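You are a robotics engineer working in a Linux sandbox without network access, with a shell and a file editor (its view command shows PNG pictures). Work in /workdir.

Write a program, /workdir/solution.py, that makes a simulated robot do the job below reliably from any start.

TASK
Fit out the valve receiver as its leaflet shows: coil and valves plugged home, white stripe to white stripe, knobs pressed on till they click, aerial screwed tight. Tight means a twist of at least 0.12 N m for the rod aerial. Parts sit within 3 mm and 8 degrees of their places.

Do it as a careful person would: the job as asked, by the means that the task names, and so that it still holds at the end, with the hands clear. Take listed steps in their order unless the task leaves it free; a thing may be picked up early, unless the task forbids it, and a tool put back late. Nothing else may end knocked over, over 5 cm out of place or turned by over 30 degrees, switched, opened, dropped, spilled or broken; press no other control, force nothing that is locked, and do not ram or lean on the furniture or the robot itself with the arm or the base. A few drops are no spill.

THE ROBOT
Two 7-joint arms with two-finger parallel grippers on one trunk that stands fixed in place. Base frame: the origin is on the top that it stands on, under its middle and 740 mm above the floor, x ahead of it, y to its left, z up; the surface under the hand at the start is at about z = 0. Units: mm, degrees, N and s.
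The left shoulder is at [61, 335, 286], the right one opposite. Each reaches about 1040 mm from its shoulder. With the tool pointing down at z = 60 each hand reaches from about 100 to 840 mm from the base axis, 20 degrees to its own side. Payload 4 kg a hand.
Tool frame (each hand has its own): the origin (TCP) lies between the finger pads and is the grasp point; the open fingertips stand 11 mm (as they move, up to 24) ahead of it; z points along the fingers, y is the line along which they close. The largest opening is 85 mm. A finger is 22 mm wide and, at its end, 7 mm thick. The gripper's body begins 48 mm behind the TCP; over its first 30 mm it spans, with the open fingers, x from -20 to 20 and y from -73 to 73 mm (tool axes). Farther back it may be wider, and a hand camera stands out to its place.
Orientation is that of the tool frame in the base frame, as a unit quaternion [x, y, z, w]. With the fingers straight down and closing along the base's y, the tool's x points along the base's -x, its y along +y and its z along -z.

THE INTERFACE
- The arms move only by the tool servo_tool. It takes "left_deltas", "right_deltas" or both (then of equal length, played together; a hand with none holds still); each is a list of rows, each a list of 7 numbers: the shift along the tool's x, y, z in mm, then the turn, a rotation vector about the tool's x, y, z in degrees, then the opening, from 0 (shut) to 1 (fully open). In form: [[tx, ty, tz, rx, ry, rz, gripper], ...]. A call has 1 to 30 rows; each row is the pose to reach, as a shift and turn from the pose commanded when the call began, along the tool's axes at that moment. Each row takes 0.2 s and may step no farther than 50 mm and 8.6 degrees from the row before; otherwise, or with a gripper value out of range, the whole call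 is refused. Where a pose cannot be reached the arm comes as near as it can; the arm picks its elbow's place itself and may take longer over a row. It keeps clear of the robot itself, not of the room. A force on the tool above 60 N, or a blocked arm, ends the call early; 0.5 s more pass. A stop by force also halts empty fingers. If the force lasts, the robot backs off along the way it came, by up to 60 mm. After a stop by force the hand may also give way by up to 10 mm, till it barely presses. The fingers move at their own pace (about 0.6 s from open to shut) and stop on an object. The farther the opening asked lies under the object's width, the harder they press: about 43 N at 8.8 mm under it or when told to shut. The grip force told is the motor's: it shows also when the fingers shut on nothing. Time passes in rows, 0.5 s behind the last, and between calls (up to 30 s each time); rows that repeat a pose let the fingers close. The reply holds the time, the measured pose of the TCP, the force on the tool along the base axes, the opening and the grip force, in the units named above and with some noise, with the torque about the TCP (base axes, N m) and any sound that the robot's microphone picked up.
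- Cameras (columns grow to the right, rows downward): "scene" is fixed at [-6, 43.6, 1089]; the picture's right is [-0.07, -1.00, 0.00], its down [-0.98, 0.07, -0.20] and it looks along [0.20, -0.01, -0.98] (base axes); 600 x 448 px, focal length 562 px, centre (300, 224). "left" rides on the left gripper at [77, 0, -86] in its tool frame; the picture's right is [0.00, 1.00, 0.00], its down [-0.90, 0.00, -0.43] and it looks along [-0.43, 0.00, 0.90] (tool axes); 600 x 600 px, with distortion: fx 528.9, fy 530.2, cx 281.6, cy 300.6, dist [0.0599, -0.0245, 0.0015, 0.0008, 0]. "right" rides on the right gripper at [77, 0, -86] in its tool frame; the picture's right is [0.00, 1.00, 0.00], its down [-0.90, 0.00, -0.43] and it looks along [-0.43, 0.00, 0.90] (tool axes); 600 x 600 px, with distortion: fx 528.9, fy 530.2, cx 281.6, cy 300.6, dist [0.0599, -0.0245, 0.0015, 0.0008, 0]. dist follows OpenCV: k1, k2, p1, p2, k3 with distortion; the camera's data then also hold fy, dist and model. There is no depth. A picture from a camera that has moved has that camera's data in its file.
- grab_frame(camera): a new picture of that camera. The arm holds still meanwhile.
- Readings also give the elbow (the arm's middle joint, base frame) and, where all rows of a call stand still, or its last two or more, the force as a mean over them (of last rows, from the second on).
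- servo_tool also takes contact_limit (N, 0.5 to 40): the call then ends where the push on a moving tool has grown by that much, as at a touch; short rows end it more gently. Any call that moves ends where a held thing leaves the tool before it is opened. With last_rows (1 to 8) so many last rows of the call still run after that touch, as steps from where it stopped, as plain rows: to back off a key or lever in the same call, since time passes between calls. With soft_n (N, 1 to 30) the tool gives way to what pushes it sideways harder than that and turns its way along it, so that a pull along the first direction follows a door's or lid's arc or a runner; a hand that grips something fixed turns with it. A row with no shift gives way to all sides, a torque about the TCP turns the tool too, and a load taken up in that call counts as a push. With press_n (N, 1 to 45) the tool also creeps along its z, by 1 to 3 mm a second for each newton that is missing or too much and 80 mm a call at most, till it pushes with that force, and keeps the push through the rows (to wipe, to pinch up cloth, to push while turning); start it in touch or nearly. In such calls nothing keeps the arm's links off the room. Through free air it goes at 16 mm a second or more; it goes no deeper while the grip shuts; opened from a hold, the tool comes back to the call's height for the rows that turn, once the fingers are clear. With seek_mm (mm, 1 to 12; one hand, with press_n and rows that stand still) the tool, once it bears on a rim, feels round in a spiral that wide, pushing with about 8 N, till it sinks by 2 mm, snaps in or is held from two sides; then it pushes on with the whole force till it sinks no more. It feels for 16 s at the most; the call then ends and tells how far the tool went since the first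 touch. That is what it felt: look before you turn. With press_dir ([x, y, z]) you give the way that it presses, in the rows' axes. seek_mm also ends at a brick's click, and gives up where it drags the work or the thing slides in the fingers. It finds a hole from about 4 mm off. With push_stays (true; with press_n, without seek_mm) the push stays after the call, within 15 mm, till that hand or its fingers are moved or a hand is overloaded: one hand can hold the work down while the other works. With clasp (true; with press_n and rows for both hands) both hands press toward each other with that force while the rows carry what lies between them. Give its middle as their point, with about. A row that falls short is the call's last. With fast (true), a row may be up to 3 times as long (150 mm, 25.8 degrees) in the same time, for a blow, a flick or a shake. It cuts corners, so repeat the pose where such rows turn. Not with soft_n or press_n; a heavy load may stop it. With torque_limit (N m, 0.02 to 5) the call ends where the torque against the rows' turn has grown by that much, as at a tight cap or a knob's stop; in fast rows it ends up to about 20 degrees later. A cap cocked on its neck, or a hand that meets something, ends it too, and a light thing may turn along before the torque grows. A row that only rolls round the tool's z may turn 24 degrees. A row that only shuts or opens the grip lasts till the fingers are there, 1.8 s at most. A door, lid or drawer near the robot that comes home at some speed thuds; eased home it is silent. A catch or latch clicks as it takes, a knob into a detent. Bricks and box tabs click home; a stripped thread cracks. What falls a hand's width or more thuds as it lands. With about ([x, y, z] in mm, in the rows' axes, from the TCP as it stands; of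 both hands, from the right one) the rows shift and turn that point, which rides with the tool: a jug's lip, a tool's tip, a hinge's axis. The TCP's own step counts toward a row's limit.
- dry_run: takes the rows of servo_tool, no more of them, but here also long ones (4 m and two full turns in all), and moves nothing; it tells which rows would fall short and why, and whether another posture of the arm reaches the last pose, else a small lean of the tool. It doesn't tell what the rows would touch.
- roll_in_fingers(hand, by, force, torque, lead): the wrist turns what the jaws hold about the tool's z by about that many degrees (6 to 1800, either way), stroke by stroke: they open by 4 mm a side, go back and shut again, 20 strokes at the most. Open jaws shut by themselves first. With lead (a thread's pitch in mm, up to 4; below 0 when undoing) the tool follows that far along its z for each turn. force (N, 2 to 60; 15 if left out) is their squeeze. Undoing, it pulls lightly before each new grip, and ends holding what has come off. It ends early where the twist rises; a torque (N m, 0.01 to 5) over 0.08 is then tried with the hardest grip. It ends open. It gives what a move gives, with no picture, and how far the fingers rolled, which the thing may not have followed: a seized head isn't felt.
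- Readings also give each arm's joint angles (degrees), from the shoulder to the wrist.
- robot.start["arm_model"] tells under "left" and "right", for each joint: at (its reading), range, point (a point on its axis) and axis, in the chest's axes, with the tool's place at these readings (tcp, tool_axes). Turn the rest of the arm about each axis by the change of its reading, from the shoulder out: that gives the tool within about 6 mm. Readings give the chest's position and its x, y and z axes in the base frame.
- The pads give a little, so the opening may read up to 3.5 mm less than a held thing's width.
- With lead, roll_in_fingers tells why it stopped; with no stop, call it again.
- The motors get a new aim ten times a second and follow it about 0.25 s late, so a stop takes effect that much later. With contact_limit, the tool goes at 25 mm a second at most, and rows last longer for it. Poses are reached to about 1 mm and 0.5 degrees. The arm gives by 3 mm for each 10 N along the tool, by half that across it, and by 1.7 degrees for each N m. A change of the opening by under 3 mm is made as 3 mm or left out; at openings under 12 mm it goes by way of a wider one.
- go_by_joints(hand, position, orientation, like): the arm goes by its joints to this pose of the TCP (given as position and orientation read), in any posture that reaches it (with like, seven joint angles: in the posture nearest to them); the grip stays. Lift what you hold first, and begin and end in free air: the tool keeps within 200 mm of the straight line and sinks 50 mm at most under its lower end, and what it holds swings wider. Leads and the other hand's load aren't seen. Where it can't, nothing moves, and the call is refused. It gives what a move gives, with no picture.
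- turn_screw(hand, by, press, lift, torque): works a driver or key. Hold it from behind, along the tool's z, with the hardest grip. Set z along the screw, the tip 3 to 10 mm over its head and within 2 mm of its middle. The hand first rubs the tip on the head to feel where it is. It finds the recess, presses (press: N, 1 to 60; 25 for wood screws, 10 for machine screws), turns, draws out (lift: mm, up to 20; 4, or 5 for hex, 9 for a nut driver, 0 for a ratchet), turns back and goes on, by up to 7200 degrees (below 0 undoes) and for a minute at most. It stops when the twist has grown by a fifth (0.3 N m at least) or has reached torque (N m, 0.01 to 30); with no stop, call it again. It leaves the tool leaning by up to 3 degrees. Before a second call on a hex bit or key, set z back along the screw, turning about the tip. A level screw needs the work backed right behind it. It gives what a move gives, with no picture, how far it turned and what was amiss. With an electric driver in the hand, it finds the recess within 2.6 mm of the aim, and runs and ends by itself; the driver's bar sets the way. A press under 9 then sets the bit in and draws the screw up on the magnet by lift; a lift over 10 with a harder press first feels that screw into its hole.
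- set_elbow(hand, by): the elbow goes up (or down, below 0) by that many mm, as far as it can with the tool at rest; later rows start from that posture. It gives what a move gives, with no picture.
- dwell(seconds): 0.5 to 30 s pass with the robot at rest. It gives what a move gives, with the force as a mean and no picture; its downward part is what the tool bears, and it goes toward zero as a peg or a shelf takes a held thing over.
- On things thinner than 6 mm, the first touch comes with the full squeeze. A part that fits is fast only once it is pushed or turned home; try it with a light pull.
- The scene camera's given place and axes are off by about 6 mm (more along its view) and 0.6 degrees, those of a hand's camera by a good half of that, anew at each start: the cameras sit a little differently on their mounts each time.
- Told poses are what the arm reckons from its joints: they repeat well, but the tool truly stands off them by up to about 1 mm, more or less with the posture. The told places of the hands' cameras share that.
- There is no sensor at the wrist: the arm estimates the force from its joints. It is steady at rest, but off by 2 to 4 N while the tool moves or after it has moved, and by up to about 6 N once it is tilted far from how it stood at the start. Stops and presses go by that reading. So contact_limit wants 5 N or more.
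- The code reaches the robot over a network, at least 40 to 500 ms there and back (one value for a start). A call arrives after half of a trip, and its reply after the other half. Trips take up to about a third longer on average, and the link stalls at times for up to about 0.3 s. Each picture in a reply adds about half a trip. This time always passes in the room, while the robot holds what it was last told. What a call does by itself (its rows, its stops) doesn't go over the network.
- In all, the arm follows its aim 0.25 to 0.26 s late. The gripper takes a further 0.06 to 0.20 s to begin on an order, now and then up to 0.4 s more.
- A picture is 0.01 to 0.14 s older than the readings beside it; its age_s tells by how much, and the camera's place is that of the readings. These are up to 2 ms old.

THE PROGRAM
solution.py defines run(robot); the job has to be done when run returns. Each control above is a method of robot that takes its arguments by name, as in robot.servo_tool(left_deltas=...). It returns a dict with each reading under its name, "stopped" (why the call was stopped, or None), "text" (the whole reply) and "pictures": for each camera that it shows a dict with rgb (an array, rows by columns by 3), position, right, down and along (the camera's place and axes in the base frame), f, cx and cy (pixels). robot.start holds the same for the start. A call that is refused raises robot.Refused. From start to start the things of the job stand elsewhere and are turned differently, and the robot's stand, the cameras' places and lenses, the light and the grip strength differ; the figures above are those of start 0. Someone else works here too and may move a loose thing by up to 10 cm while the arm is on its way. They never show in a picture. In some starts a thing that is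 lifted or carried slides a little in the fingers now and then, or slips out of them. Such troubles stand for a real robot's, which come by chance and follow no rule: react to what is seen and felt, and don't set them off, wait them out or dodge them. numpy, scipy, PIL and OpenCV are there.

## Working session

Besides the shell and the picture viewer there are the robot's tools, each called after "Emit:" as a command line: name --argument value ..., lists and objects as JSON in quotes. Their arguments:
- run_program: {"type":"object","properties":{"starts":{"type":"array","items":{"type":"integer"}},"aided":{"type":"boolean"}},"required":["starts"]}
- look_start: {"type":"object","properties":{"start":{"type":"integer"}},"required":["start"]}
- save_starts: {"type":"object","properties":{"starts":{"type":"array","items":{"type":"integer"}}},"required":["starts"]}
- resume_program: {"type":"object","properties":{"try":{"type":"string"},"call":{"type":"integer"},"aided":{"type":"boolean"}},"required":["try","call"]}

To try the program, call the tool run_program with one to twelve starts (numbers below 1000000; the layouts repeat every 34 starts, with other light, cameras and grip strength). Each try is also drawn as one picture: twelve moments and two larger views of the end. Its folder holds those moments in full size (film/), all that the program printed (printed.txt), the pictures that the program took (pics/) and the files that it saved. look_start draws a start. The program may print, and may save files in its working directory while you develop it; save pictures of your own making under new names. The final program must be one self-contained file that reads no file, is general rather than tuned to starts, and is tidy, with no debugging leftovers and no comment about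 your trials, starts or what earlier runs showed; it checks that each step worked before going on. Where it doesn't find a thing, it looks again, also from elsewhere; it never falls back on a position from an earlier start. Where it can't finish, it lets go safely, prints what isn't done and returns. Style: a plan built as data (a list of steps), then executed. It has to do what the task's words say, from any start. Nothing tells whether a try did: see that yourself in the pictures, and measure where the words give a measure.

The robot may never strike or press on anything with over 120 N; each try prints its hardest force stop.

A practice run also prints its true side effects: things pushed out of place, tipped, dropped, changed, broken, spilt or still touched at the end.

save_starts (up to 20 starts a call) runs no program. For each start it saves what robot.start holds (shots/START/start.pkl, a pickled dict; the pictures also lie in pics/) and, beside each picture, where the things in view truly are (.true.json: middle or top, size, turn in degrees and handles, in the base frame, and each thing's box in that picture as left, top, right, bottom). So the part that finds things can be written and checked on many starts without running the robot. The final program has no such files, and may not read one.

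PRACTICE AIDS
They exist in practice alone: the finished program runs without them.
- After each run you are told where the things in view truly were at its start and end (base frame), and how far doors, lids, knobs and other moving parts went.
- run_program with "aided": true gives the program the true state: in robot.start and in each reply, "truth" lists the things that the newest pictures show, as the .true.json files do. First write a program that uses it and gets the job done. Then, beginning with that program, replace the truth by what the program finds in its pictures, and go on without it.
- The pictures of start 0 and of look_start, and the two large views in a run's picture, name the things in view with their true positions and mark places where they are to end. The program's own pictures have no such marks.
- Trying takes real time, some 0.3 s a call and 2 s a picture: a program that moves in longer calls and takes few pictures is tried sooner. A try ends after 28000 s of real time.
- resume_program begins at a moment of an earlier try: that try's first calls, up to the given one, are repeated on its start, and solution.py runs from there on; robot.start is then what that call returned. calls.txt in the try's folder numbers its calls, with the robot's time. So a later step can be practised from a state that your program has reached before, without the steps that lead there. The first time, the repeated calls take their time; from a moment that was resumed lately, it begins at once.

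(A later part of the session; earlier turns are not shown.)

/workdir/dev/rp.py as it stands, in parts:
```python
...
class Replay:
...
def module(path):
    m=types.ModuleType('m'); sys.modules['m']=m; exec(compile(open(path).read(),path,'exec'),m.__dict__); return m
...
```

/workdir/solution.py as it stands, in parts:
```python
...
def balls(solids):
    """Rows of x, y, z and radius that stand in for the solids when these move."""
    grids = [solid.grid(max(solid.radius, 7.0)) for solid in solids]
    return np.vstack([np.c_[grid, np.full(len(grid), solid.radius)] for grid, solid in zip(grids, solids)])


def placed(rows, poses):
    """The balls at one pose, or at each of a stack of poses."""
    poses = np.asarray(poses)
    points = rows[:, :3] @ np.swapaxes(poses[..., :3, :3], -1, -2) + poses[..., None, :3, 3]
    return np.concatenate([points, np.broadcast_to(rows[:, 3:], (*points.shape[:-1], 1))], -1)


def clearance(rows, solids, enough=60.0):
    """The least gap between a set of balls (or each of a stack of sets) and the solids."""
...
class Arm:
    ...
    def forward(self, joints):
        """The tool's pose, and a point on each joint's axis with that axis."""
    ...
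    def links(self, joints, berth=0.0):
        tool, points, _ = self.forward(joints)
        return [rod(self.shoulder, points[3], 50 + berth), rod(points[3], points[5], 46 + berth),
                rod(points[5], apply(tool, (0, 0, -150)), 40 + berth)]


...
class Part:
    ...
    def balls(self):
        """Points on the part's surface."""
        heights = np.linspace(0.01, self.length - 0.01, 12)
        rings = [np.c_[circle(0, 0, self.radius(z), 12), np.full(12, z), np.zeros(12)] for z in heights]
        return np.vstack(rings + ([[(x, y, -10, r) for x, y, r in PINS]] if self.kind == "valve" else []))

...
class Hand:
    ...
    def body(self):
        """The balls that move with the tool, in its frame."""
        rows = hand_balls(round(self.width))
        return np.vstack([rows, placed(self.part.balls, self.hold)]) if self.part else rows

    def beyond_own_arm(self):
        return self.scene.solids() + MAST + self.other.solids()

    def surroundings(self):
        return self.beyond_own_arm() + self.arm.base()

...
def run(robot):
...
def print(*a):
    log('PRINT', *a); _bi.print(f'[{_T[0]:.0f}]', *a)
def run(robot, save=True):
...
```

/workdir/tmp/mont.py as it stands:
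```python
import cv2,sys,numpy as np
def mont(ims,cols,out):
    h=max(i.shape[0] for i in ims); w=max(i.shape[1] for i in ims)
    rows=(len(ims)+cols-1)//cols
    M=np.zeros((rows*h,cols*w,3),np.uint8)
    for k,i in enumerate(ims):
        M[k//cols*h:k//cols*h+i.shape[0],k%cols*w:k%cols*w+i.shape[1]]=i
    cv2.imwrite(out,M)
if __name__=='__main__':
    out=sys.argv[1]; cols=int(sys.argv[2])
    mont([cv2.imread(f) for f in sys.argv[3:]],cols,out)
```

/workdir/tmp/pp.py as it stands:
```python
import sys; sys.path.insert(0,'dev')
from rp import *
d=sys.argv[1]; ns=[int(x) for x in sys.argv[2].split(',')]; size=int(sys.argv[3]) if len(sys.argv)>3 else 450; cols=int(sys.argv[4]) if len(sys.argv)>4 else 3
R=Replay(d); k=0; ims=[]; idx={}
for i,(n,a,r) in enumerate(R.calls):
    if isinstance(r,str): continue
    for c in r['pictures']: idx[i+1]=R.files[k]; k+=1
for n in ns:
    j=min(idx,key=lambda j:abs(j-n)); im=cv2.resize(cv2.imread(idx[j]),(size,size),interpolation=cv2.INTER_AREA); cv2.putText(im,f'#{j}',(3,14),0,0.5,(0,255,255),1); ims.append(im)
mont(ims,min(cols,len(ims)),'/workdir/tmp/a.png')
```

```bash
cd /workdir && tmp/L 025 2 1025 1335 165 | grep -v "pic \|dry" | grep -v "confirm_cab" | head -130
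```

```text
1027.8 #449 go_by l [350.5 334.6 329.6] J [10 -3 11 105 1 78 -1] F [1.8 -0.2 2.] w 39.7 0.1 tz 0.01 
1029.0 #450 servo r [350.9 -506. 330.1] J [-25 4 7 98 0 78 1] F [0.2 1.6 0.1] w 65.9 0.1 tz -0.16 
1029.0 > look_twice right
1039.0 #454 go_by r [506.1 -280.5 245.1] J [40 26 50 93 -21 70 -166] F [0.2 -1.5 0.] w 65.9 0.0 tz -0.18 
1041.5 #456 go_by r [505.8 -360.7 245.2] J [14 22 26 92 -10 67 -166] F [-0.7 2.2 -0.5] w 65.9 0.0 tz -0.02 
1041.5 confirm orange knob True 0.60 [506.3 -360.7 10.7] [-1 0 100]
1041.5 confirm orange knob True 0.60 [506.3 -360.7 10.8] [-1 0 100]
1041.5 choose_grasp orange knob right cost 12 w 46/66 at [506. -360.7 38.3] lean 1 on part [0. 0. 27.5]
1043.2 #458 servo r [505.8 -360.4 245.1] J [14 22 26 92 -10 67 -166] F [-0.7 2.2 -0.5] w 65.9 0.0 tz -0.03 
1045.2 #459 servo r [504.9 -360.4 98.1] J [11 34 22 105 -18 44 -159] F [-1.6 -0.1 0.2] w 65.9 0.1 tz -0.19 
1045.2 confirm orange knob True 0.56 [506.4 -360.9 11.1] [-1 0 100]
1045.2 confirm orange knob True 0.56 [506.4 -360.9 11.1] [-1 1 100]
1045.2 choose_grasp orange knob right cost 12 w 46/66 at [506.1 -360.7 38.6] lean 1 on part [0. 0. 27.5]
1047.0 #461 servo r [505. -360.3 98.1] J [11 34 22 105 -18 44 -159] F [-1.8 0. 0.3] w 65.9 0.1 tz -0.18 
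1050.3 #462 servo r [505.4 -360.9 38.3] J [9 40 19 108 -21 35 -156] F [-0.8 -0.6 2.3] w 65.5 0.0 tz -0.08 {'cl': 8}
1052.2 #463 servo r [505.6 -360.9 38.6] J [9 40 19 108 -21 35 -156] F [-0.4 -0.6 1.8] w 45.6 41.5 tz -0.08 
1053.9 #464 servo r [506.3 -360.3 63.8] J [10 38 21 106 -20 38 -158] F [0.2 -1.3 -1.2] w 45.6 41.4 tz 0.0 
1055.8 #465 servo r [505.5 -360.8 246.9] J [14 22 26 92 -10 68 -166] F [-2.3 0.9 -2.2] w 11.1 2.5 tz -0.08 heard: thud stopped in row 7 (right hand): the held thing 
1055.8 TROUBLE the orange knob slipped out of the right hand
1055.8 PRINT Trouble: the orange knob slipped out of the right hand.
1055.8 > recover 
1055.8 > push_home orange knob
1055.8 > pick_up orange knob
1055.8 > find_again orange knob
1057.9 #466 go_by l [307.4 310.3 389.3] J [9 -28 0 116 4 67 -10] F [3.3 1.3 2.4] w 39.7 0.1 tz -0.2 
1059.2 #467 servo l [307.5 310.3 389.3] J [9 -28 0 116 4 67 -10] F [1.9 0.2 1.6] w 85.3 0.1 tz -0.14 
1066.0 #469 go_by r [408.7 -438.8 337.9] J [-10 1 20 102 -15 69 -58] F [-1. -0.1 0.4] w 0.0 32.8 tz 0.03 
1072.4 #470 go_by r [307.6 -450. 388.9] J [-47 -20 0 112 -19 71 50] F [-1.2 -1. -0.6] w 0.0 32.1 tz -0.09 
1074.1 #471 servo r [307.5 -449.9 389.1] J [-48 -21 -1 113 -20 71 51] F [-1.4 -0.9 -0.4] w 85.3 0.1 tz -0.21 
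1080.6 #473 go_by r [307.4 -200.2 388.9] J [46 -19 -1 112 19 71 -51] F [-1.4 -2.4 1.3] w 85.3 0.1 tz -0.02 
1085.4 #475 go_by r [350.9 -505.7 330.1] J [-30 4 2 98 0 78 0] F [1.2 1.1 0.1] w 85.3 0.0 tz 0.0 
1089.5 #476 go_by l [307. 50.1 389.4] J [61 -1 -6 98 24 75 -72] F [2.8 1.7 4.1] w 85.3 0.0 tz -0.16 
1089.5 find orange knob True 0.47 [509.1 -367.6 11.4] [-1 1 100]
1089.5 confirm rod aerial True 0.52 [282.1 -330.5 27.3] [0 0 100]
1089.5 > close_in orange knob
1089.5 choose_grasp orange knob right cost 12 w 46/66 at [509. -367.2 38.9] lean 1 on part [0. 0. 27.5]
1097.2 #478 go_by l [350.1 334.4 330.3] J [1 -2 2 104 0 78 0] F [2.7 -1.2 2.7] w 85.3 0.1 tz 0.01 
1098.5 #479 servo r [350.9 -505.8 330.1] J [-29 4 2 98 0 78 0] F [1.1 1.2 0.1] w 66.4 0.1 tz 0.01 
1098.5 > look_twice right
1108.5 #483 go_by r [508.4 -286.8 245.1] J [38 27 48 92 -20 71 -166] F [-1.4 -1.3 0.6] w 66.4 0.1 tz -0.21 
1110.9 #485 go_by r [508.4 -366.2 245.3] J [14 23 26 91 -10 68 -166] F [-1.3 1. -1.] w 66.4 0.0 tz 0.02 
1110.9 confirm orange knob True 0.61 [508.9 -367.3 9.3] [-1 1 100]
1110.9 confirm orange knob True 0.61 [509. -367.2 9.2] [-2 1 100]
1110.9 choose_grasp orange knob right cost 12 w 46/66 at [508.5 -367.1 36.7] lean 1 on part [0. 0. 27.5]
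1112.8 #487 servo r [507.5 -366.5 245.1] J [14 22 26 92 -10 67 -165] F [-0.8 0.1 0.] w 66.4 0.0 tz 0.0 
1114.8 #488 servo r [507.2 -366.9 96.6] J [11 34 23 105 -18 44 -158] F [-0.1 0.6 0.5] w 66.4 0.0 tz -0.09 
1114.8 confirm orange knob True 0.57 [509. -367.3 10.1] [-2 1 100]
1114.8 confirm orange knob True 0.57 [509. -367.3 10.1] [-2 1 100]
1114.8 choose_grasp orange knob right cost 12 w 46/66 at [508.4 -367. 37.6] lean 1 on part [-0. 0. 27.5]
1116.6 #490 servo r [507.1 -366.9 98.1] J [11 34 23 105 -18 43 -158] F [0.1 0.5 0.8] w 66.4 0.0 tz -0.16 
1120.0 #491 servo r [507.8 -367.1 37.4] J [8 40 18 108 -21 34 -156] F [-1.6 0.6 1.3] w 66.4 0.1 tz -0.17 {'cl': 8}
1121.8 #492 servo r [507.9 -367.1 37.7] J [8 40 18 108 -21 34 -156] F [-1.5 0.8 1.4] w 45.6 42.3 tz -0.16 
1123.6 #493 servo r [508.5 -366.9 62.8] J [9 38 20 107 -20 38 -157] F [-0.5 -0.4 -2.2] w 45.6 41.6 tz -0.03 
1125.7 #494 servo r [508.1 -367.2 248.2] J [14 22 27 92 -10 67 -165] F [0.9 0.9 -0.4] w 45.1 40.0 tz -0.16 
1125.7 > line_up right
1127.9 #495 go_by r [470.9 -253.7 231.4] J [23 19 17 99 -6 62 -150] F [-2.7 -1. 0.3] w 0.0 33.3 tz -0.04 heard: thud stopped (right hand): the held thing left the to
1127.9 TROUBLE the orange knob slipped out of the right hand
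1127.9 PRINT Trouble: the orange knob slipped out of the right hand.
1127.9 > recover 
1129.1 #496 servo r [471.3 -256.5 244.7] J [23 18 18 98 -6 65 -150] F [-1. -0.2 -1.9] w 0.0 33.6 tz -0.25 
1129.1 > push_home orange knob
1129.1 > pick_up orange knob
1129.1 > find_again orange knob
1131.1 #497 go_by l [307. 309.8 389.4] J [8 -28 0 116 4 67 -10] F [2.2 2.2 2.5] w 85.3 0.0 tz -0.32 
1137.5 #499 go_by r [404.5 -391.4 332.8] J [-2 -2 19 105 -12 68 -50] F [-1.3 -0.4 0.7] w 0.0 34.2 tz -0.01 
1143.5 #500 go_by r [307.5 -449.9 388.9] J [-48 -20 -1 113 -20 71 51] F [-2. 0.2 0.9] w 0.0 33.7 tz -0.09 
1145.2 #501 servo r [307.7 -449.8 388.8] J [-48 -20 -1 113 -20 71 51] F [-2.1 0.4 1.] w 85.3 0.0 tz -0.09 
1151.7 #503 go_by r [307.5 -199.8 389.3] J [46 -19 -1 112 19 71 -51] F [-3.3 -1. 0.5] w 85.3 0.1 tz -0.13 
1156.4 #505 go_by r [350.8 -505.5 329.9] J [-30 4 1 98 0 78 0] F [-0.1 2.5 -0.6] w 85.3 0.1 tz -0.02 
1160.5 #506 go_by l [307.6 50.1 389.3] J [62 -1 -5 98 24 74 -72] F [0.9 3. 1.5] w 85.3 0.2 tz -0.31 
1160.5 find orange knob True 0.40 [460.7 -257.6 15.3] [0 2 100]
1160.5 confirm rod aerial True 0.53 [282.2 -330.5 26.9] [0 0 100]
1160.5 > close_in orange knob
1160.5 choose_grasp orange knob right cost 11 w 46/66 at [460.9 -257. 42.8] lean 1 on part [0. 0. 27.5]
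1169.5 #508 go_by l [350.5 334.5 330.5] J [0 -2 1 104 0 78 0] F [1.3 -0.7 1.3] w 85.3 0.1 tz 0.07 
1170.6 #509 servo r [350.7 -505.5 329.9] J [-30 4 1 98 0 78 0] F [-0.1 2.5 -0.7] w 66.4 0.0 tz -0.01 
1170.6 > look_twice right
1180.2 #513 go_by r [460.9 -175.1 245.] J [20 20 -3 93 3 67 156] F [-1.9 -0.4 -0.1] w 66.4 0.0 tz -0.03 
1182.0 #515 go_by r [461.3 -255.6 245.] J [10 18 -2 97 2 66 167] F [-0.1 1.4 0.] w 66.4 0.0 tz -0.1 
1182.0 confirm orange knob True 0.49 [459.8 -257.4 13.3] [1 0 100]
1182.0 confirm orange knob True 0.49 [459.9 -257.3 13.1] [1 -1 100]
1182.0 choose_grasp orange knob right cost 12 w 46/66 at [460.2 -257.7 40.6] lean 1 on part [0. -0. 27.5]
1184.1 #517 servo r [461. -258.4 245.2] J [7 17 -2 98 0 65 170] F [-1.3 1.3 0.7] w 66.4 0.1 tz -0.04 
1186.0 #518 servo r [461.2 -258.4 100.1] J [-1 31 -14 110 10 41 161] F [-1.9 0.9 1.] w 66.4 0.0 tz -0.03 
1186.0 confirm orange knob True 0.48 [459.8 -257.2 14.4] [2 -2 100]
1186.0 confirm orange knob True 0.48 [459.7 -257.1 14.4] [2 -2 100]
1186.0 choose_grasp orange knob right cost 11 w 46/66 at [460.4 -257.7 41.9] lean 2 on part [0. -0. 27.5]
1188.1 #520 servo r [462. -258.5 102.2] J [-2 31 -15 109 9 42 162] F [0.8 0. 1.2] w 66.4 0.1 tz 0.06 
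1191.7 #521 servo r [460.3 -257.7 41.7] J [-2 38 -16 112 15 33 156] F [-0.7 0.7 2.9] w 66.4 0.0 tz -0.06 {'cl': 8}
1193.5 #522 servo r [460.5 -257.7 42.1] J [-2 38 -16 112 15 33 156] F [-0.5 0.9 2.6] w 45.6 42.5 tz -0.05 
1195.2 #523 servo r [460. -257.9 66.9] J [-3 36 -17 111 14 37 157] F [-0.2 0.5 -1.4] w 45.6 41.6 tz 0.03 
1197.4 #524 servo r [460. -257.2 248.9] J [-8 19 -23 96 6 67 164] F [-1.9 0.2 -2.1] w 45.6 42.3 tz -0.11 
1197.4 > line_up right
1205.5 #525 go_by r [391.7 -154.8 223.] J [19 16 -11 105 4 60 25] F [-0.9 -1.3 0.6] w 45.6 41.2 tz -0.04 
1213.4 #526 go_by r [302.2 -88.4 203.6] J [46 12 1 114 1 53 -114] F [0.3 1.3 0.8] w 45.1 40.8 tz -0.21 
1213.4 check_hold right 0.44 [0. 0.1 30.1] [1.6 -0.4 -100.]
1215.3 #528 servo r [302.3 -88.1 145.3] J [47 18 1 120 2 42 -115] F [-2.7 0.8 0.6] w 45.1 41.4 tz -0.06 
1215.3 check_hold right 0.46 [0.2 0.1 30.2] [2.5 0.4 -100.]
1217.1 #530 servo r [303.2 -87.5 129.5] J [48 20 1 121 3 40 -116] F [-1.3 -0.3 1.3] w 45.1 40.4 tz -0.1 
1219.2 #531 servo r [303.3 -87.8 122.4] J [48 21 1 121 2 38 -116] F [-1.1 0.4 1.5] w 45.1 40.8 tz 0.14 {'cl': 6.0} STOP
1220.6 #532 servo r [303.3 -87.8 122.4] J [48 21 2 121 2 38 -116] F [-1.7 0.2 1.8] w 45.1 41.4 tz 0.08 {'cl': 6.0} STOP
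1220.6 standing_proud right [0.1 -0.3 16.4 0. -0. 110.1]
1222.1 #533 servo r [303.3 -87.8 122.4] J [48 21 2 121 3 38 -116] F [-2.8 -0.8 8.8] w 45.1 40.9 tz 0.07 
1223.5 #534 servo r [303.3 -87.7 122.4] J [48 21 2 121 3 38 -116] F [-3.7 -1.7 13.7] w 45.1 41.1 tz 0.07 
1224.8 #535 servo r [303.3 -87.8 122.4] J [48 21 2 121 2 38 -116] F [-2. -0.1 4.1] w 45.1 40.6 tz 0.08 
1224.8 standing_proud right [0.1 -0.3 16.4 0. -0. 110.1]
1241.9 #536 servo r [303. -87. 122.] J [49 21 2 121 2 38 -116] F [-2.7 -1.6 6.8] w 45.1 40.9 tz -0.13 {'press_n': 14, 'seek_mm': 4} the right tool went since the fir
1241.9 standing_proud right [-0.2 0.4 16. -0. 0.3 109.]
1241.9 check_hold right 0.49 [0.6 -0. 30.5] [-0.7 0.7 -100.]
1241.9 standing_proud right [0. 0.1 15.7 -1.9 1.4 109.]
1244.2 #538 servo r [303.5 -87.8 148.7] J [48 18 2 119 2 44 -115] F [0. 1.6 -1.3] w 45.1 41.2 tz -0.25 
1244.2 TROUBLE the orange knob does not go into its place
1244.2 PRINT Trouble: the orange knob does not go into its place.
1244.2 > recover 
1245.7 #539 servo r [303.2 -88.1 252.1] J [48 9 2 108 2 64 -115] F [-1. 0.4 -1.4] w 45.1 41.0 tz -0.19 
1245.7 > push_home orange knob
1245.7 > line_up right
1254.9 #540 go_by r [301.5 -88.6 206.6] J [43 11 -4 114 3 54 44] F [-0.7 -0.3 0.3] w 45.1 40.5 tz -0.05 
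1254.9 check_hold right 0.49 [-0.1 0.2 30.6] [-1.3 -0.3 -100.]
1256.7 #542 servo r [302.5 -88.1 146.7] J [45 18 -2 120 3 42 44] F [-1.1 0.2 0.3] w 45.1 41.1 tz -0.21 
1256.7 check_hold right 0.49 [0.3 0.2 30.6] [-1.3 -0.7 -100.]
1258.4 #544 servo r [303.2 -88.8 130.2] J [45 20 -2 121 3 39 44] F [-1.4 0.4 1.3] w 45.1 40.8 tz -0.06 
1260.6 #545 servo r [303. -88.7 122.] J [44 21 -2 122 3 38 44] F [-0.1 -0.2 0.8] w 45.1 40.9 tz -0.23 {'cl': 6.0} STOP
1261.9 #546 servo r [303.7 -88.7 122.1] J [44 21 -2 122 3 38 44] F [-0.3 0.5 0.5] w 45.1 40.8 tz -0.15 {'cl': 6.0} STOP
1261.9 standing_proud right [0.3 0.2 15.6 0.2 -0.3 -89.8]
1263.5 #547 servo r [303.7 -88.8 122.1] J [44 21 -2 122 3 38 44] F [-1.2 -1. 9.8] w 45.1 41.5 tz -0.13 
1264.6 #548 servo r [303.7 -88.9 122.1] J [44 20 -2 122 3 37 44] F [-1.3 0.2 11.7] w 45.1 41.0 tz -0.13 
1266.0 #549 servo r [303.6 -89.2 122.1] J [44 21 -2 122 3 37 44] F [1.2 1.7 2.1] w 45.1 40.9 tz -0.12 
1266.0 standing_proud right [0.2 -0.2 15.6 0.5 -0.3 -89.8]
1283.2 #550 servo r [303.8 -88.5 122.] J [43 21 -3 121 3 38 43] F [-2.2 1.7 7.5] w 45.1 40.6 tz -0.09 {'press_n': 14, 'seek_mm': 4} the right tool went since the fir
```

```bash
cd /workdir && python tmp/pp.py runs/025_start2 460,489,514,516,519,527,529,537 400 4; grep -n "slipped out" runs/02[3-5]_start*/log.txt | grep TROUBLE | cut -c1-150; grep -h "left the to" runs/025_start2/log.txt | head -3 | cut -c100-400
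```

```text
runs/023_start17/log.txt:452: 604.9     TROUBLE the green coil slipped out of the right hand
runs/023_start17/log.txt:597: 817.9     TROUBLE the red valve slipped out of the left hand
runs/023_start2/log.txt:286: 464.8     TROUBLE the gold valve slipped out of the right hand
runs/023_start2/log.txt:820:1221.8     TROUBLE the orange knob slipped out of the right hand
runs/025_start0/log.txt:374: 489.0     TROUBLE the silver valve slipped out of the left hand
runs/025_start2/log.txt:725:1055.8     TROUBLE the orange knob slipped out of the right hand
runs/025_start2/log.txt:774:1127.9     TROUBLE the orange knob slipped out of the right hand
runs/025_start2/log.txt:913:1328.5     TROUBLE the orange knob slipped out of the right hand
runs/025_start2/log.txt:1010:1470.5     TROUBLE the orange knob slipped out of the right hand
runs/025_start2/log.txt:1112:1597.0     TROUBLE the orange knob slipped out of the right hand
runs/025_start3/log.txt:646: 869.0     TROUBLE the orange knob slipped out of the right hand
-2.2] w 11.1 2.5 tz -0.08  heard: thud stopped in row 7 (right hand): the held thing left the tool; the commanded pose is now the measured one
 0.3] w 0.0 33.3 tz -0.04  heard: thud stopped (right hand): the held thing left the tool; the commanded pose is now the measured one
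-0.8] w 14.7 2.6 tz -0.13  stopped in row 5 (right hand): the held thing left the tool; the commanded pose is now the measured one
```

View /workdir/tmp/a.png

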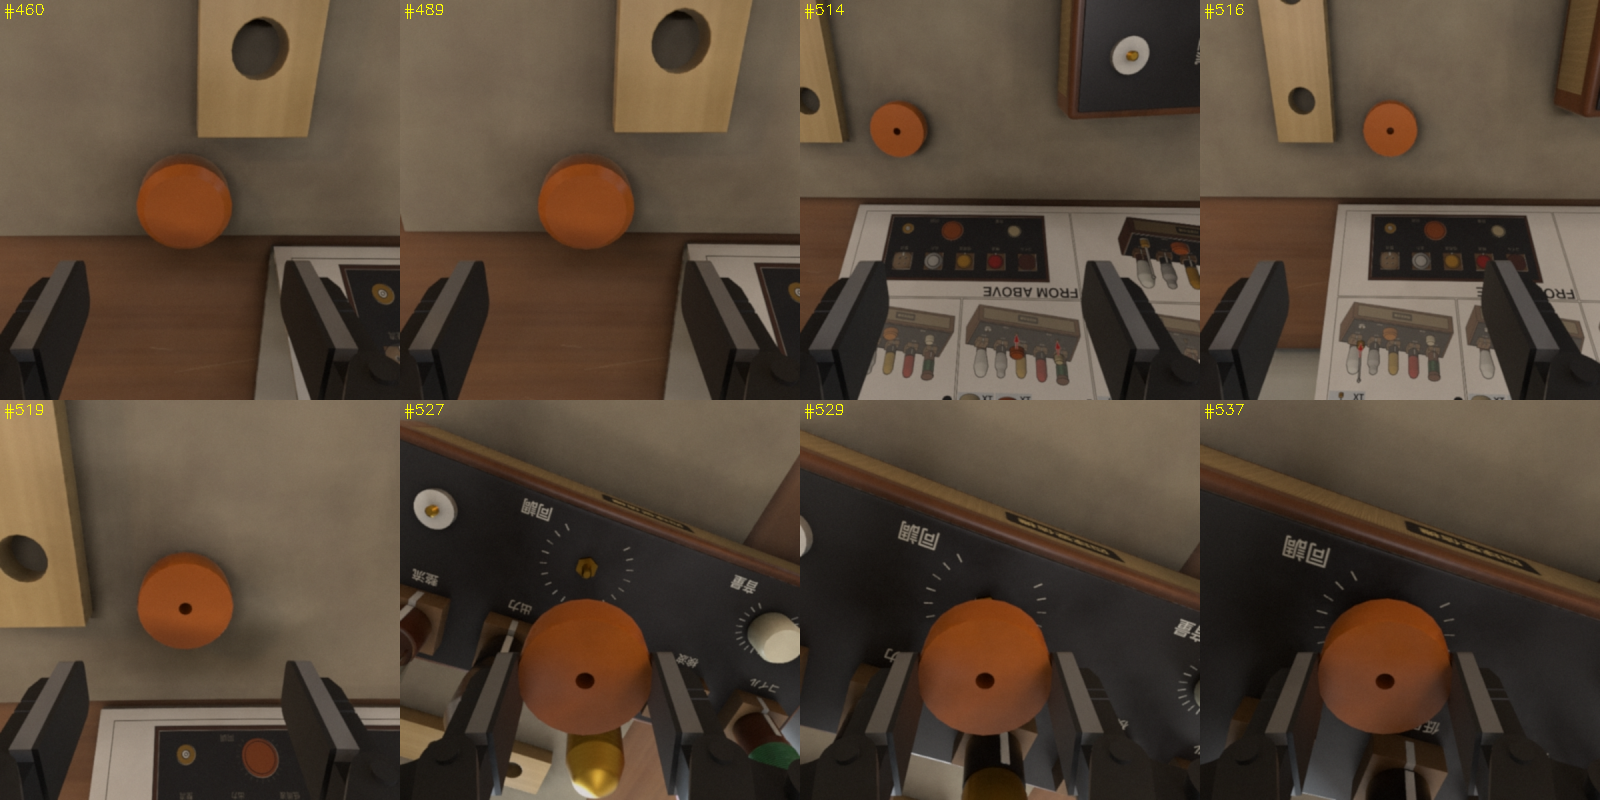

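```bash
cd /workdir && cat tmp/t25.py; cat dev/lay.py | head -50; tmp/L 025 29 0 9999 170 | grep -n "choose_grasp clear\|confirm clear\|TROUBLE\|find clear" | head -40
```

```text
import sys,time,pickle; sys.path.insert(0,'dev')
from lay import *
from sol import *
KEY=dict(zip(PARTS,'coil red gold silver clear cream orange aerial'.split()))
class R: pass
def make(s):
    d=layout(s); r=R(); r.start=pickle.load(open(f'shots/{s}/start.pkl','rb')); J=Job(r); S=J.scene
    S.board=shift(*d['board']['centre'][:2])@turn(z=d['board']['yaw']+90)
    S.leaflet=shift(*d['leaf']['centre'][:2])@turn(z=d['leaf']['yaw']+90)@shift(-97)
    S.cabinet=shift(*d['cab']['centre'][:2],d['cab']['centre'][2]+39)@turn(z=d['cab']['yaw'])
    for p in PARTS:
        t=d.get(KEY[p])
        if not t: continue
        T=pose(t['centre']) if t['tilt']<30 else frame(t['centre'],heading(t['yaw']+float(__import__('os').environ.get('FLIP',-90))),UP)
        S.loose[p]=T@shift(z=-(p.length-12*(p.kind=='valve'))/2)
    for h in J.hands:
        h.joints=h.arm.posture(h.rests()[0]); h.pose=h.aim=h.rests()[0]
    return J
if __name__=='__main__':
  for s in map(int,sys.argv[1:]):
    J=make(s); S=J.scene; o=f'{s}'
    for p in PARTS:
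        if p in S.loose:
            try:
                g=J.choose_grasp(p); G=inverse(S.loose[p])@g.tool
                h=g.hand if upright(S.loose[p]) else g.hand.other
                o+=f' | {p.name[:3]} {g.hand.side[0]}{g.cost:.0f}'+('' if g.shove is None else 'S')+('' if h in J.fitters(p) and (upright(S.loose[p]) or G[2,3]<p.waist+12) else '*')
            except Trouble as e: o+=f' | {p.name[:3]} NONE'; h=J.fitters(p)[0]
        else: o+=f' | {p.name[:3]} ?'; h=J.fitters(p)[0]
        S.loose.pop(p,None); bad=0
        for az in range(0,360,30):
            G,w=crown_grip(p,az); tool=S.seat(p)@G
            try:
                roomiest(h,[tool],w+12,p,LINE_UP)
                if clearance(placed(hand_balls(round(w+12)),[shift(z=k)@tool for k in (0,40,100)]),MAST+h.arm.base()+h.other.arm.base()).min()<8: bad+=1
            except Trouble: bad+=1
        if bad: o+=f' !{bad}'
        S.seated.append(p)
    print(o,flush=True)
import json,glob,numpy as np,pickle
SHORT={'receiver cabinet':'cab','green coil':'coil','red valve':'red','gold valve':'gold','silver valve':'silver','clear valve':'clear','small cream knob':'cream','large orange knob':'orange','rod aerial':'aerial','valve receiver leaflet':'leaf','beige work board':'board'}
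def layout(s):
    d={}
    for f in glob.glob(f'/workdir/shots/{s}/pics/*.true.json'):
        for t in json.load(open(f))['things']: d[SHORT.get(t['name'],t['name'])]=t
    return d
if __name__=='__main__':
    for s in range(34):
        d=layout(s); o=f'{s:2d} '
        for k in ['cab','aerial','coil','red','gold','silver','clear','cream','orange']:
            t=d.get(k)
            if not t: o+=f'{k}:?  '; continue
            c=t['centre']; o+=f"{k[:3]}({c[0]:.0f},{c[1]:.0f}"+(f",{c[2]:.0f}|{t['yaw']:.0f},{t['tilt']}" if k not in('aerial','cream','orange') else '')+') '
        print(o)
36: 80.6 find clear valve True 0.38 [347.9 181.6 19.1] [99 0 11]
319: 449.1 confirm clear valve True 0.40 [346.9 180.9 24.7] [100 1 6]
327: 452.7 confirm clear valve True 0.41 [347. 180.9 24.9] [100 1 6]
394: 547.5 choose_grasp clear valve left cost 27 [-0.1 16. 0.] w 0/0 at [397.8 184.3 70.9] lean 0 on part [-43. 2.9 53.4]
406: 568.9 confirm clear valve True 0.40 [347.1 182.3 23.2] [100 0 7]
407: 568.9 confirm clear valve True 0.39 [347.1 182.2 23.2] [100 0 7]
408: 568.9 choose_grasp clear valve left cost 28 [-0. 16. -0.] w 0/0 at [397.5 185.3 70.] lean 0 on part [-43. 3. 53.7]
413: 574.7 confirm clear valve True 0.40 [347.4 182.2 23.6] [100 0 9]
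414: 574.7 confirm clear valve True 0.40 [347.4 182.2 23.6] [100 1 9]
415: 574.7 choose_grasp clear valve left cost 28 [-0.1 16. -0.] w 0/0 at [397.3 185.5 71.4] lean 0 on part [-42.9 3. 54.2]
426: 592.3 choose_grasp clear valve left cost 29 [-0.1 28. -0.] w 0/0 at [397.3 187.5 71.4] lean 0 on part [-42.9 -3. 54.2]
436: 598.7 confirm clear valve True 0.39 [347.5 183.5 23.4] [100 1 9]
437: 598.7 confirm clear valve True 0.39 [347.4 183.4 23.4] [100 0 8]
438: 598.7 choose_grasp clear valve left cost 29 [-0.1 28. -0.] w 0/0 at [397.7 180.6 70.6] lean 0 on part [-43. -3. 53.9]
443: 604.7 confirm clear valve True 0.40 [347.4 183.3 23.3] [100 1 9]
444: 604.7 confirm clear valve True 0.40 [347.4 183.3 23.2] [100 1 9]
445: 604.7 choose_grasp clear valve left cost 28 [-0.2 28. -0.] w 0/0 at [397.4 180.7 71.1] lean 0 on part [-42.9 -3.1 54.2]
456: 623.0 choose_grasp clear valve left cost 29 [0.1 -20. 0.] w 0/0 at [405.1 200.7 72.9] lean 0 on part [-44. 2.9 62.2]
468: 643.0 confirm clear valve True 0.44 [347.9 194.7 21.6] [100 0 9]
469: 643.0 confirm clear valve True 0.44 [348. 194.7 21.3] [100 0 9]
470: 643.0 choose_grasp clear valve left cost 37 [0. -8. 0.] w 0/0 at [397.9 191.9 69.1] lean 0 on part [-42.9 -3. 54.2]
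476: 647.7 confirm clear valve True 0.42 [348.2 194.8 21.6] [100 0 9]
477: 647.7 confirm clear valve True 0.42 [348.2 194.8 21.6] [100 0 9]
478: 647.7 choose_grasp clear valve left cost 35 [-0. 20. -0.] w 0/0 at [398.1 191.9 69.4] lean 0 on part [-42.9 -3. 54.2]
489: 663.6 choose_grasp clear valve left cost 19 [0. -28. 0.] w 0/0 at [398.1 207.9 69.4] lean 0 on part [-42.9 3. 54.2]
499: 673.1 confirm clear valve False 0.18 [348.2 204.8 21.6] [100 0 9]
500: 673.1 find clear valve True 0.47 [349.3 199.7 23.3] [99 -11 9]
501: 673.1 confirm clear valve True 0.47 [349.3 199.7 23.3] [99 -11 9]
502: 673.1 choose_grasp clear valve left cost 35 [3. 27.8 -0.] w 0/0 at [398.8 191.4 70.9] lean 0 on part [-43. -2.8 54.1]
507: 680.8 confirm clear valve True 0.48 [349.5 199.9 23.1] [99 -11 9]
508: 680.8 confirm clear valve True 0.48 [349.5 199.9 23.1] [99 -11 9]
509: 680.8 choose_grasp clear valve left cost 32 [3.2 27.8 0.] w 0/0 at [398.8 191.3 70.8] lean 0 on part [-43. -2.8 54.2]
520: 699.0 choose_grasp clear valve left cost 20 [-3.2 -27.8 -0.] w 0/0 at [401.1 211.1 70.8] lean 0 on part [-42.9 3.2 54.2]
530: 704.7 confirm clear valve False 0.12 [351.1 213.8 23.1] [99 -11 9]
531: 704.7 find clear valve False 0.12 [351.1 213.8 23.1] [99 -11 9]
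532: 704.7 confirm clear valve False 0.12 [351.1 213.8 23.1] [99 -11 9]
533: 704.7 find clear valve False 0.12 [351.1 213.8 23.1] [99 -11 9]
534: 704.7 TROUBLE the clear valve is not where it was
555: 731.5 find clear valve True 0.40 [350.2 194.7 22.7] [99 -13 10]
557: 731.5 choose_grasp clear valve left cost 27 [3.6 27.8 -0.] w 0/0 at [399.2 185.3 70.8] lean 0 on part [-42.9 -2.9 54.3]
```

```bash
cd /workdir && python tmp/pp.py runs/025_start29 255,258,290,293 450 4; (time python tmp/t25.py $(seq 0 16)) > tmp/o1.txt 2>&1 & (cd /workdir; python tmp/t25.py $(seq 17 33) > tmp/o2.txt 2>&1); wait; cat tmp/o1.txt tmp/o2.txt
```

```text
0 | gre r13* | red l14 | gol r9 | sil l17 | cle l10 !1 | cre l11 | ora r10 | rod r11 !1
1 | gre r10 | red r10 | gol r10 | sil l11 | cle l15 | cre l11 | ora r10 | rod r11
2 | gre r16 | red l10 | gol r10 | sil l10 | cle l19 | cre l9 | ora r12 | rod r8
3 | gre r13 !1 | red r14 | gol r11 | sil l13 | cle l10 | cre l10 | ora r12 | rod r8
4 | gre r20 | red l20 | gol r17 | sil l12 | cle l9 | cre l10 | ora r10 | rod r11 !1
5 | gre r12 | red l15 | gol r23 | sil l12 | cle l9 | cre l13 | ora r9 | rod r11
6 | gre r12 | red l12* | gol r12 | sil l27 | cle l17 | cre l11 | ora r9 | rod r8 !1
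7 | gre r17 | red l20 | gol r12 | sil l11 | cle l14 | cre l12 | ora r10 | rod r8
8 | gre r15 | red l11 | gol r11 | sil r12 | cle l17 | cre l9 | ora r9 | rod r8
9 | gre r9 | red r10 | gol r9 | sil l11 | cle l10 | cre l10 | ora r10 | rod r8
10 | gre r24 | red l10 | gol r10 | sil l19 | cle l12 | cre l9 | ora r9 | rod r8
11 | gre r18 | red l21 | gol r10 | sil l21 | cle l11 | cre l12 | ora r9 | rod r8
12 | gre r17 | red r12 | gol r12 | sil l9 | cle l12 | cre l13 | ora r9 | rod r11 !1
13 | gre r24 | red l19 | gol r24 | sil l17 | cle r26 | cre l13 | ora r16 | rod r11
14 | gre r11 | red l13 | gol r13 | sil l30 | cle l9 | cre l10 | ora r13 | rod r8 !1
15 | gre r10 | red r14 | gol r11 | sil l10 | cle l14 | cre l9 | ora r11 | rod r8
16 | gre r18 | red r18 | gol r12 | sil l11 | cle l11 | cre l10 | ora r11 | rod r8

real	1m27.301s
user	1m26.421s
sys	0m0.175s
17 | gre r15S* | red l9 | gol l24 | sil l10 | cle l10 | cre l11 | ora r9 | rod r11
18 | gre r12 | red l11 | gol r10 | sil l10 | cle l12 | cre l9 | ora r10 | rod r8
19 | gre r16 | red l11 | gol r24 | sil l10 | cle r13 | cre l13 | ora r16 | rod r7
20 | gre r19 | red r9 | gol r12 | sil l10 | cle l9 | cre l10 | ora r10 | rod r11 !1
21 | gre r17 | red r9 | gol r12 | sil l11 | cle l19 | cre l11 | ora r10 | rod r15 !1
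22 | gre r11 | red l12 | gol r26 | sil l11 | cle l10 | cre r15 | ora r16 | rod r11
23 | gre r16 | red l10 !1 | gol r10 | sil l16 | cle l11 | cre l11 !3 | ora r13 | rod r11
24 | gre r10 | red l12 | gol r12 | sil l12 | cle l10 | cre l12 | ora r11 | rod r8
25 | gre r19 | red l20 | gol r11 | sil l10 | cle l9 | cre l12 | ora r9 | rod r8
26 | gre r12 | red l10 | gol r23 | sil l11 | cle r19 | cre l10 | ora r9 | rod r8
27 | gre r10 | red l12 | gol r26 | sil r23 | cle l12 | cre l9 | ora r9 | rod r11
28 | gre r18 | red r10 | gol r10 | sil l12 | cle l17 | cre l10 | ora r10 | rod r8
29 | gre r11 | red l10 | gol r10 | sil l11 | cle l30S* | cre l10 | ora r11 | rod r8
30 | gre r9 | red r21S* | gol r14 | sil l12 | cle l11 | cre l12 | ora r11 | rod r7
31 | gre r12 | red r13 | gol r10 | sil l12 | cle l14 | cre l10 | ora r9 | rod r11
32 | gre r12 | red r13 | gol r26 | sil l29 | cle l9 | cre l11 | ora r9 | rod r8
33 | gre r11 | red l14 | gol r11 | sil l14* | cle l11 | cre l9 | ora r11 | rod r7
```

View /workdir/tmp/a.png

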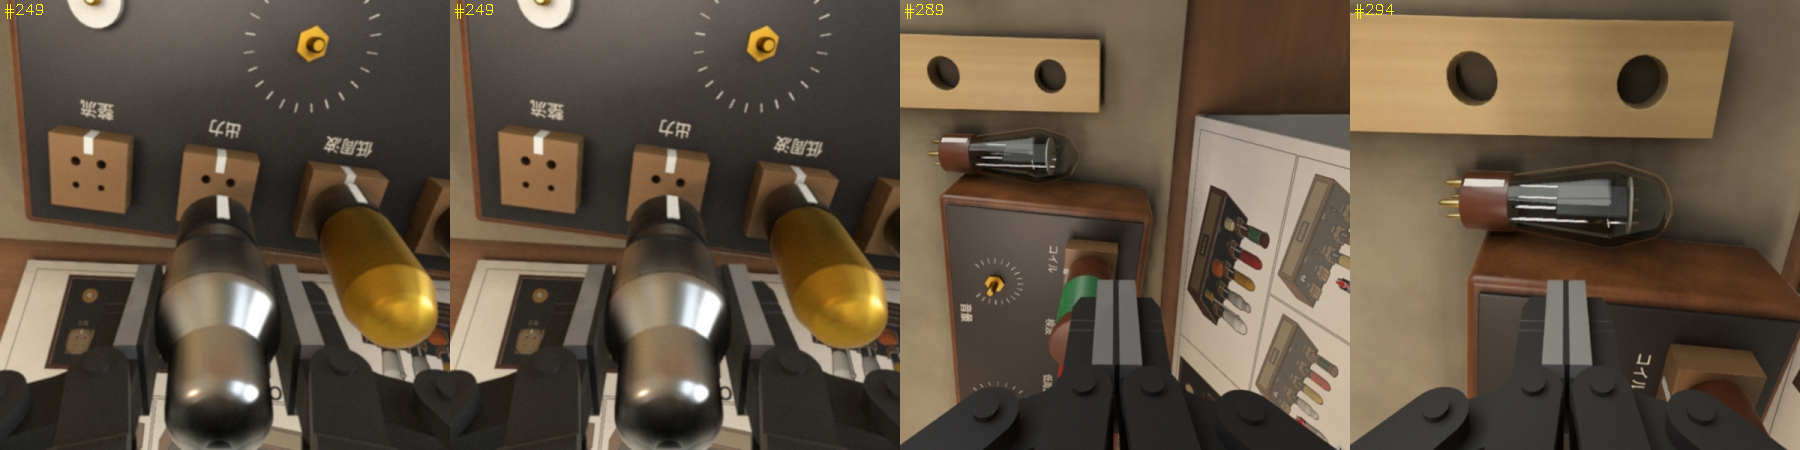

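```bash
cd /workdir && grep -n "push_home red" runs/025_start30/log.txt | head -2; tmp/L 025 30 175 300 175 | grep -v "pic " | head -70; python dev/lay.py | sed -n '18p;30p;31p'
```

```text
127: 202.8 > push_home red valve
172: 252.1 > push_home red valve
 176.8 #62 go_by l [187.1 -176.5 242.5] J [73 33 -5 74 3 74 158] F [-0.2 0.3 -0.4] w 34.0 42.1 tz -0.06 
 176.8 check_slip left [0.4 47.8 44.6]
 176.8 confirm_cabinet 0.74 [316.1 -172. 91.3 0.3 0.3 15.5]
 178.4 #64 servo l [188. -173.9 182.4] J [73 35 -4 81 2 65 159] F [0.7 -0.4 0.2] w 34.0 43.0 tz 0.08 
 178.4 check_slip left [0.4 44.5 44.6]
 178.4 confirm_cabinet 0.75 [316.2 -171.9 91.4 0.2 0.4 15.5]
 179.7 #66 servo l [188.1 -173.1 166.5] J [73 36 -4 82 3 62 158] F [-0.2 0.1 1.1] w 34.0 43.0 tz 0.14 
 182.6 #67 servo l [187.8 -173.5 150.7] J [73 37 -4 84 3 60 158] F [1.3 0.3 0.4] w 34.0 43.1 tz -0.09 {'cl': 6.0} STOP
 183.9 #68 servo l [187.8 -173.6 149.5] J [73 37 -5 84 3 60 158] F [1.5 0.1 1.4] w 34.0 42.6 tz -0.13 {'cl': 6.0} STOP
 183.9 standing_proud left [-0.3 -0.1 6.7 0. -0. -0.3]
 185.3 #69 servo l [187. -172.4 147.4] J [73 38 -5 84 3 60 158] F [-1. 2.6 5.1] w 34.0 43.3 tz 0.0 
 186.6 #70 servo l [186.8 -172. 144.7] J [73 38 -5 84 3 60 158] F [-0.2 3.6 5.9] w 34.0 42.6 tz -0.04 
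 187.8 #71 servo l [186.8 -171.8 143.9] J [73 38 -5 84 3 59 158] F [-0.6 2.9 8.1] w 34.0 42.6 tz -0.09 
 189.0 #72 servo l [186.8 -171.8 143.9] J [73 38 -5 84 3 59 158] F [-0.9 3.4 11.] w 34.0 43.2 tz -0.1 
 190.0 #73 servo l [186.7 -171.8 143.8] J [73 38 -5 84 4 59 158] F [0.2 3.4 12.3] w 34.0 42.4 tz -0.12 
 191.2 #74 servo l [187. -172.2 143.8] J [73 38 -5 84 4 59 158] F [-0.1 2.4 4.8] w 34.0 43.1 tz -0.14 
 191.2 standing_proud left [-0.7 1.8 1. 0.5 0.1 -0.3]
 191.2 standing_proud left [-0.7 1.8 1. 0.5 0.1 -0.3]
 191.2 standing_proud left [-0.7 1.8 1. 0.5 0.1 -0.3]
 192.6 #75 servo l [186.9 -172.2 143.7] J [73 38 -5 84 4 60 158] F [-0.7 4.9 11.5] w 34.0 43.0 tz -0.13 
 194.1 #76 servo l [186.8 -172.2 142.5] J [73 38 -5 84 4 59 158] F [0.2 4.6 14.7] w 34.0 43.2 tz -0.13 
 195.5 #77 servo l [187. -171.7 140.9] J [72 38 -5 85 4 58 158] F [-0.7 4.3 18.2] w 34.0 43.2 tz -0.18 
 196.9 #78 servo l [186.7 -171.9 138.1] J [72 38 -5 85 4 58 158] F [-1.8 6.1 19.9] w 34.0 43.0 tz -0.13 heard: snap
 198.3 #79 servo l [187. -172.3 138.4] J [72 38 -6 85 4 58 158] F [-0.1 2.2 4.3] w 34.0 43.0 tz -0.17 
 199.8 #80 servo l [187. -172.2 138.3] J [72 38 -6 85 4 58 158] F [1.5 1.4 -0.6] w 45.9 0.0 tz 0.07 
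 201.4 #81 servo l [187.7 -173. 167.3] J [72 36 -6 82 4 62 158] F [0.1 0.8 1.] w 45.9 0.1 tz -0.06 
 202.8 #82 servo l [188.1 -172.7 241.8] J [72 32 -6 75 3 74 158] F [0.1 0.3 -0.6] w 45.9 0.0 tz -0.07 
 202.8 > push_home red valve
 202.8 > pick_up red valve
 202.8 > close_in red valve
 202.8 choose_grasp red valve right cost 20 [-26.4 9.4 -0.] w 0/0 at [265.8 280.8 68.4] lean 0 on part [-38.6 -3. 53.3]
 214.3 #83 go_by l [500. 343.9 330.] J [-1 18 2 81 -1 82 1] F [0.5 0.2 0.2] w 45.9 0.1 tz 0.02 
 215.9 #84 servo r [344. -500.9 329.6] J [-29 3 2 99 0 78 1] F [0.2 0.8 1.1] w 0.0 34.7 tz 0.04 
 215.9 #85 dry er); short by 165.0 mm and 35.0 degrees; another posture of the arm reaches the last pose)
 215.9 #86 dry ody; short by 167.0 mm and 35.0 degrees; another posture of the arm reaches the last pose)
 215.9 #87 dry ody; short by 172.0 mm and 35.0 degrees; another posture of the arm reaches the last pose)
 215.9 > look_twice right
 221.6 #88 go_by r [238.8 205.7 244.5] J [70 38 -2 64 2 78 88] F [1.2 -0.8 -0.1] w 0.0 35.3 tz 0.05 
 223.8 #90 go_by r [265.3 280.8 244.4] J [71 52 -2 36 2 92 88] F [0.5 -0.5 0.9] w 0.0 35.3 tz 0.01 
 223.8 confirm red valve True 0.62 [247. 233.9 26.4] [33 94 2]
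 223.8 confirm silver valve True 0.55 [267.1 207.1 26.8] [40 91 6]
 223.8 confirm clear valve True 0.57 [381.8 239.2 23.8] [94 32 14]
 223.8 confirm red valve True 0.62 [247. 233.9 26.4] [33 94 2]
 223.8 choose_grasp red valve right cost 20 [-26.4 9.3 0.] w 0/0 at [269.7 289.2 66.2] lean 0 on part [-38.6 -3. 60.5]
 227.8 #92 servo r [270. 289.1 245.] J [71 54 -2 32 2 94 89] F [-1.5 -1.6 0.4] w 0.0 35.5 tz -0.04 
 229.4 #93 servo r [269.8 289. 126.5] J [71 57 -2 48 2 75 88] F [0.1 -0.3 -0.5] w 0.0 35.2 tz -0.15 
 229.4 confirm red valve True 0.63 [247. 233.9 27.7] [33 94 2]
 229.4 confirm silver valve True 0.55 [266.9 207.1 27.9] [40 91 5]
 229.4 confirm clear valve True 0.55 [381.8 239.2 23.9] [94 32 14]
 229.4 confirm red valve True 0.63 [247. 233.9 27.7] [33 94 2]
 229.4 choose_grasp red valve right cost 19 [-26.4 9.2 -0.] w 0/0 at [269.5 289.2 67.7] lean 0 on part [-38.6 -3. 60.5]
 234.1 #95 servo r [269.6 288.9 127.5] J [71 56 -2 48 2 75 89] F [0.3 -0.6 -1.] w 0.0 35.7 tz -0.03 
 235.3 #96 servo r [269.6 289. 82.2] J [70 59 -2 52 2 70 89] F [-0.5 -2.2 1.2] w 0.0 35.8 tz -0.01 
 238.9 #97 servo r [269.8 289.3 63.8] J [70 60 -2 53 2 67 89] F [-0.4 -1.1 3.8] w 0.0 35.2 tz 0.02 {'cl': 5.0}
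 240.3 #98 servo r [269.7 289.3 63.8] J [70 60 -2 53 2 67 88] F [-0.5 -2.5 7.3] w 0.0 33.7 tz 0.0 
 243.9 #99 servo r [243.5 299.1 63.5] J [73 60 -2 52 2 68 86] F [0.2 -2.5 5.1] w 0.0 36.0 tz -0.09 
 245.6 #100 servo r [243.5 298.5 85.2] J [73 59 -3 51 2 70 86] F [-0.2 -1.6 -1.5] w 0.0 35.5 tz 0.03 
 247.5 #101 servo r [242.4 298.2 244.2] J [73 54 -4 32 3 94 86] F [1.5 0.9 -0.4] w 0.0 35.1 tz -0.04 
 247.5 > pick_up red valve
 247.5 > close_in red valve
 247.5 choose_grasp red valve right cost 12 [-26.4 9.2 -0.] w 0/0 at [251. 278.7 67.3] lean 0 on part [-38.6 -3. 44.5]
 247.5 #102 dry every row is in reach
 247.5 #103 dry every row is in reach
 247.5 #104 dry every row is in reach
 247.5 > look_twice right
 247.5 TROUBLE the right arm finds no free way
 247.5 PRINT Trouble: the right arm finds no free way.
 247.5 > recover 
 252.1 #105 servo r [242.8 297.9 287.5] J [73 56 -4 19 3 104 87] F [0.5 -0.2 -0.7] w 0.0 35.3 tz 0.26 
 252.1 > push_home red valve
17 cab(321,14,49|-90,0) aer(231,-231) coi(417,-124,25|-176,87) red(139,58,24|70,90) gol(440,26,24|15,90) sil(437,314,26|22,87) cle(390,403,25|47,76) cre(440,155) ora(322,-330) 
29 cab(415,-4,49|-95,0) aer(270,-249) coi(286,-389,24|-172,99) red(225,57,24|-138,90) gol(409,-344,24|14,90) sil(474,327,26|-128,87) cle(393,182,28|-96,85) cre(363,316) ora(476,-313) 
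30 cab(317,-173,49|15,0) aer(271,-328) coi(299,-415,25|173,87) red(258,267,24|-18,90) gol(485,-375,24|116,90) sil(283,244,26|153,87) cle(423,252,28|137,85) cre(463,12) ora(419,-440) 
```

```bash
cd /workdir && tmp/L 025 30 252 9999 150 | grep -v "pic " | head -40; cat > tmp/t31.py <<'E'
import sys; sys.path.insert(0,'dev')
from rp import *
d=sys.argv[1]; m=module(d+'/solution.py'); R=Replay(d,int(sys.argv[2])); m._bi=types.SimpleNamespace(print=lambda *a:None)
H=m.Hand; fb=H.free_between
def f(s,a,b):
    r=fb(s,a,b)
    if not r and R.n>=int(sys.argv[3]):
        steps=np.linspace(a,b,3+int(np.abs(b-a)[:6].max()/2+abs(b[6]-a[6])/10)); tools=[s.arm.forward(j)[0] for j in steps]
        g=m.clearance(m.placed(s.body(),tools),s.surroundings(),20); so=s.beyond_own_arm()
        print(R.n,s.side,a.round(),b.round(),g.round(),[round(float(m.clearance(m.balls(s.arm.links(j)),so,10))) for j in steps[3::4]])
    return r
H.free_between=f
try: m.run(R,save=False)
except End: pass
E
python tmp/t31.py runs/025_start30 106 104 | cut -c1-250 | head -20
```

```text
 252.1 #105 servo r [242.8 297.9 287.5] J [73 56 -4 19 3 104 87] F [0.5 -0.2 -0.7] w 0.0 35.3 tz 0.26 
 252.1 > push_home red valve
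 252.1 > pick_up red valve
 252.1 > close_in red valve
 252.1 choose_grasp red valve right cost 12 [-26.4 9.2 -0.] w 0/0 at [251. 278.7 67.3] lean 0 on part [-38.6 -3. 44.5]
 252.1 #106 dry der); short by 17.0 mm and 70.0 degrees; another posture of the arm reaches the last pose)
 252.1 #107 dry der); short by 57.0 mm and 64.0 degrees; another posture of the arm reaches the last pose)
 252.1 #108 dry der); short by 75.0 mm and 61.0 degrees; another posture of the arm reaches the last pose)
 252.1 > look_twice right
 252.1 TROUBLE the right arm finds no free way
 252.1 PRINT Trouble: the right arm finds no free way.
 252.1 > recover 
 256.5 #109 servo r [242.8 297.8 287.1] J [73 56 -4 19 3 104 87] F [0.5 -0.1 -0.8] w 0.0 35.4 tz 0.28 
 256.5 > push_home red valve
 256.5 > pick_up red valve
 256.5 > close_in red valve
 256.5 choose_grasp red valve right cost 14 [-26.4 9.2 -0.] w 0/0 at [245.8 263.6 67.] lean 0 on part [-38.6 -3. 28.5]
 256.5 #110 dry every row is in reach
 256.5 #111 dry every row is in reach
 256.5 #112 dry every row is in reach
 256.5 > look_twice right
 256.5 TROUBLE the right arm finds no free way
 256.5 PRINT Trouble: the right arm finds no free way.
 256.5 > recover 
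 260.7 #113 servo r [242.8 297.8 287.1] J [73 56 -4 19 3 104 87] F [0.5 -0.1 -0.8] w 0.0 35.5 tz 0.27 
 260.7 > push_home red valve
 260.7 > pick_up red valve
 260.7 > close_in red valve
 260.7 choose_grasp red valve right cost 14 [-26.4 9.2 -0.] w 0/0 at [245.8 263.6 67.] lean 0 on part [-38.6 -3. 28.5]
 260.7 #114 dry der); short by 20.0 mm and 68.0 degrees; another posture of the arm reaches the last pose)
 260.7 #115 dry der); short by 54.0 mm and 60.0 degrees; another posture of the arm reaches the last pose)
 260.7 #116 dry der); short by 73.0 mm and 59.0 degrees; another posture of the arm reaches the last pose)
 260.7 > look_twice right
 260.7 TROUBLE the right arm finds no free way
 260.7 PRINT Trouble: the right arm finds no free way.
 260.7 > recover 
 265.0 #117 servo r [242.8 297.8 287.1] J [73 56 -4 19 3 104 87] F [0.6 0. -0.8] w 0.0 34.7 tz 0.26 
 265.0 > push_home red valve
 265.0 > pick_up red valve
 265.0 > close_in red valve
```

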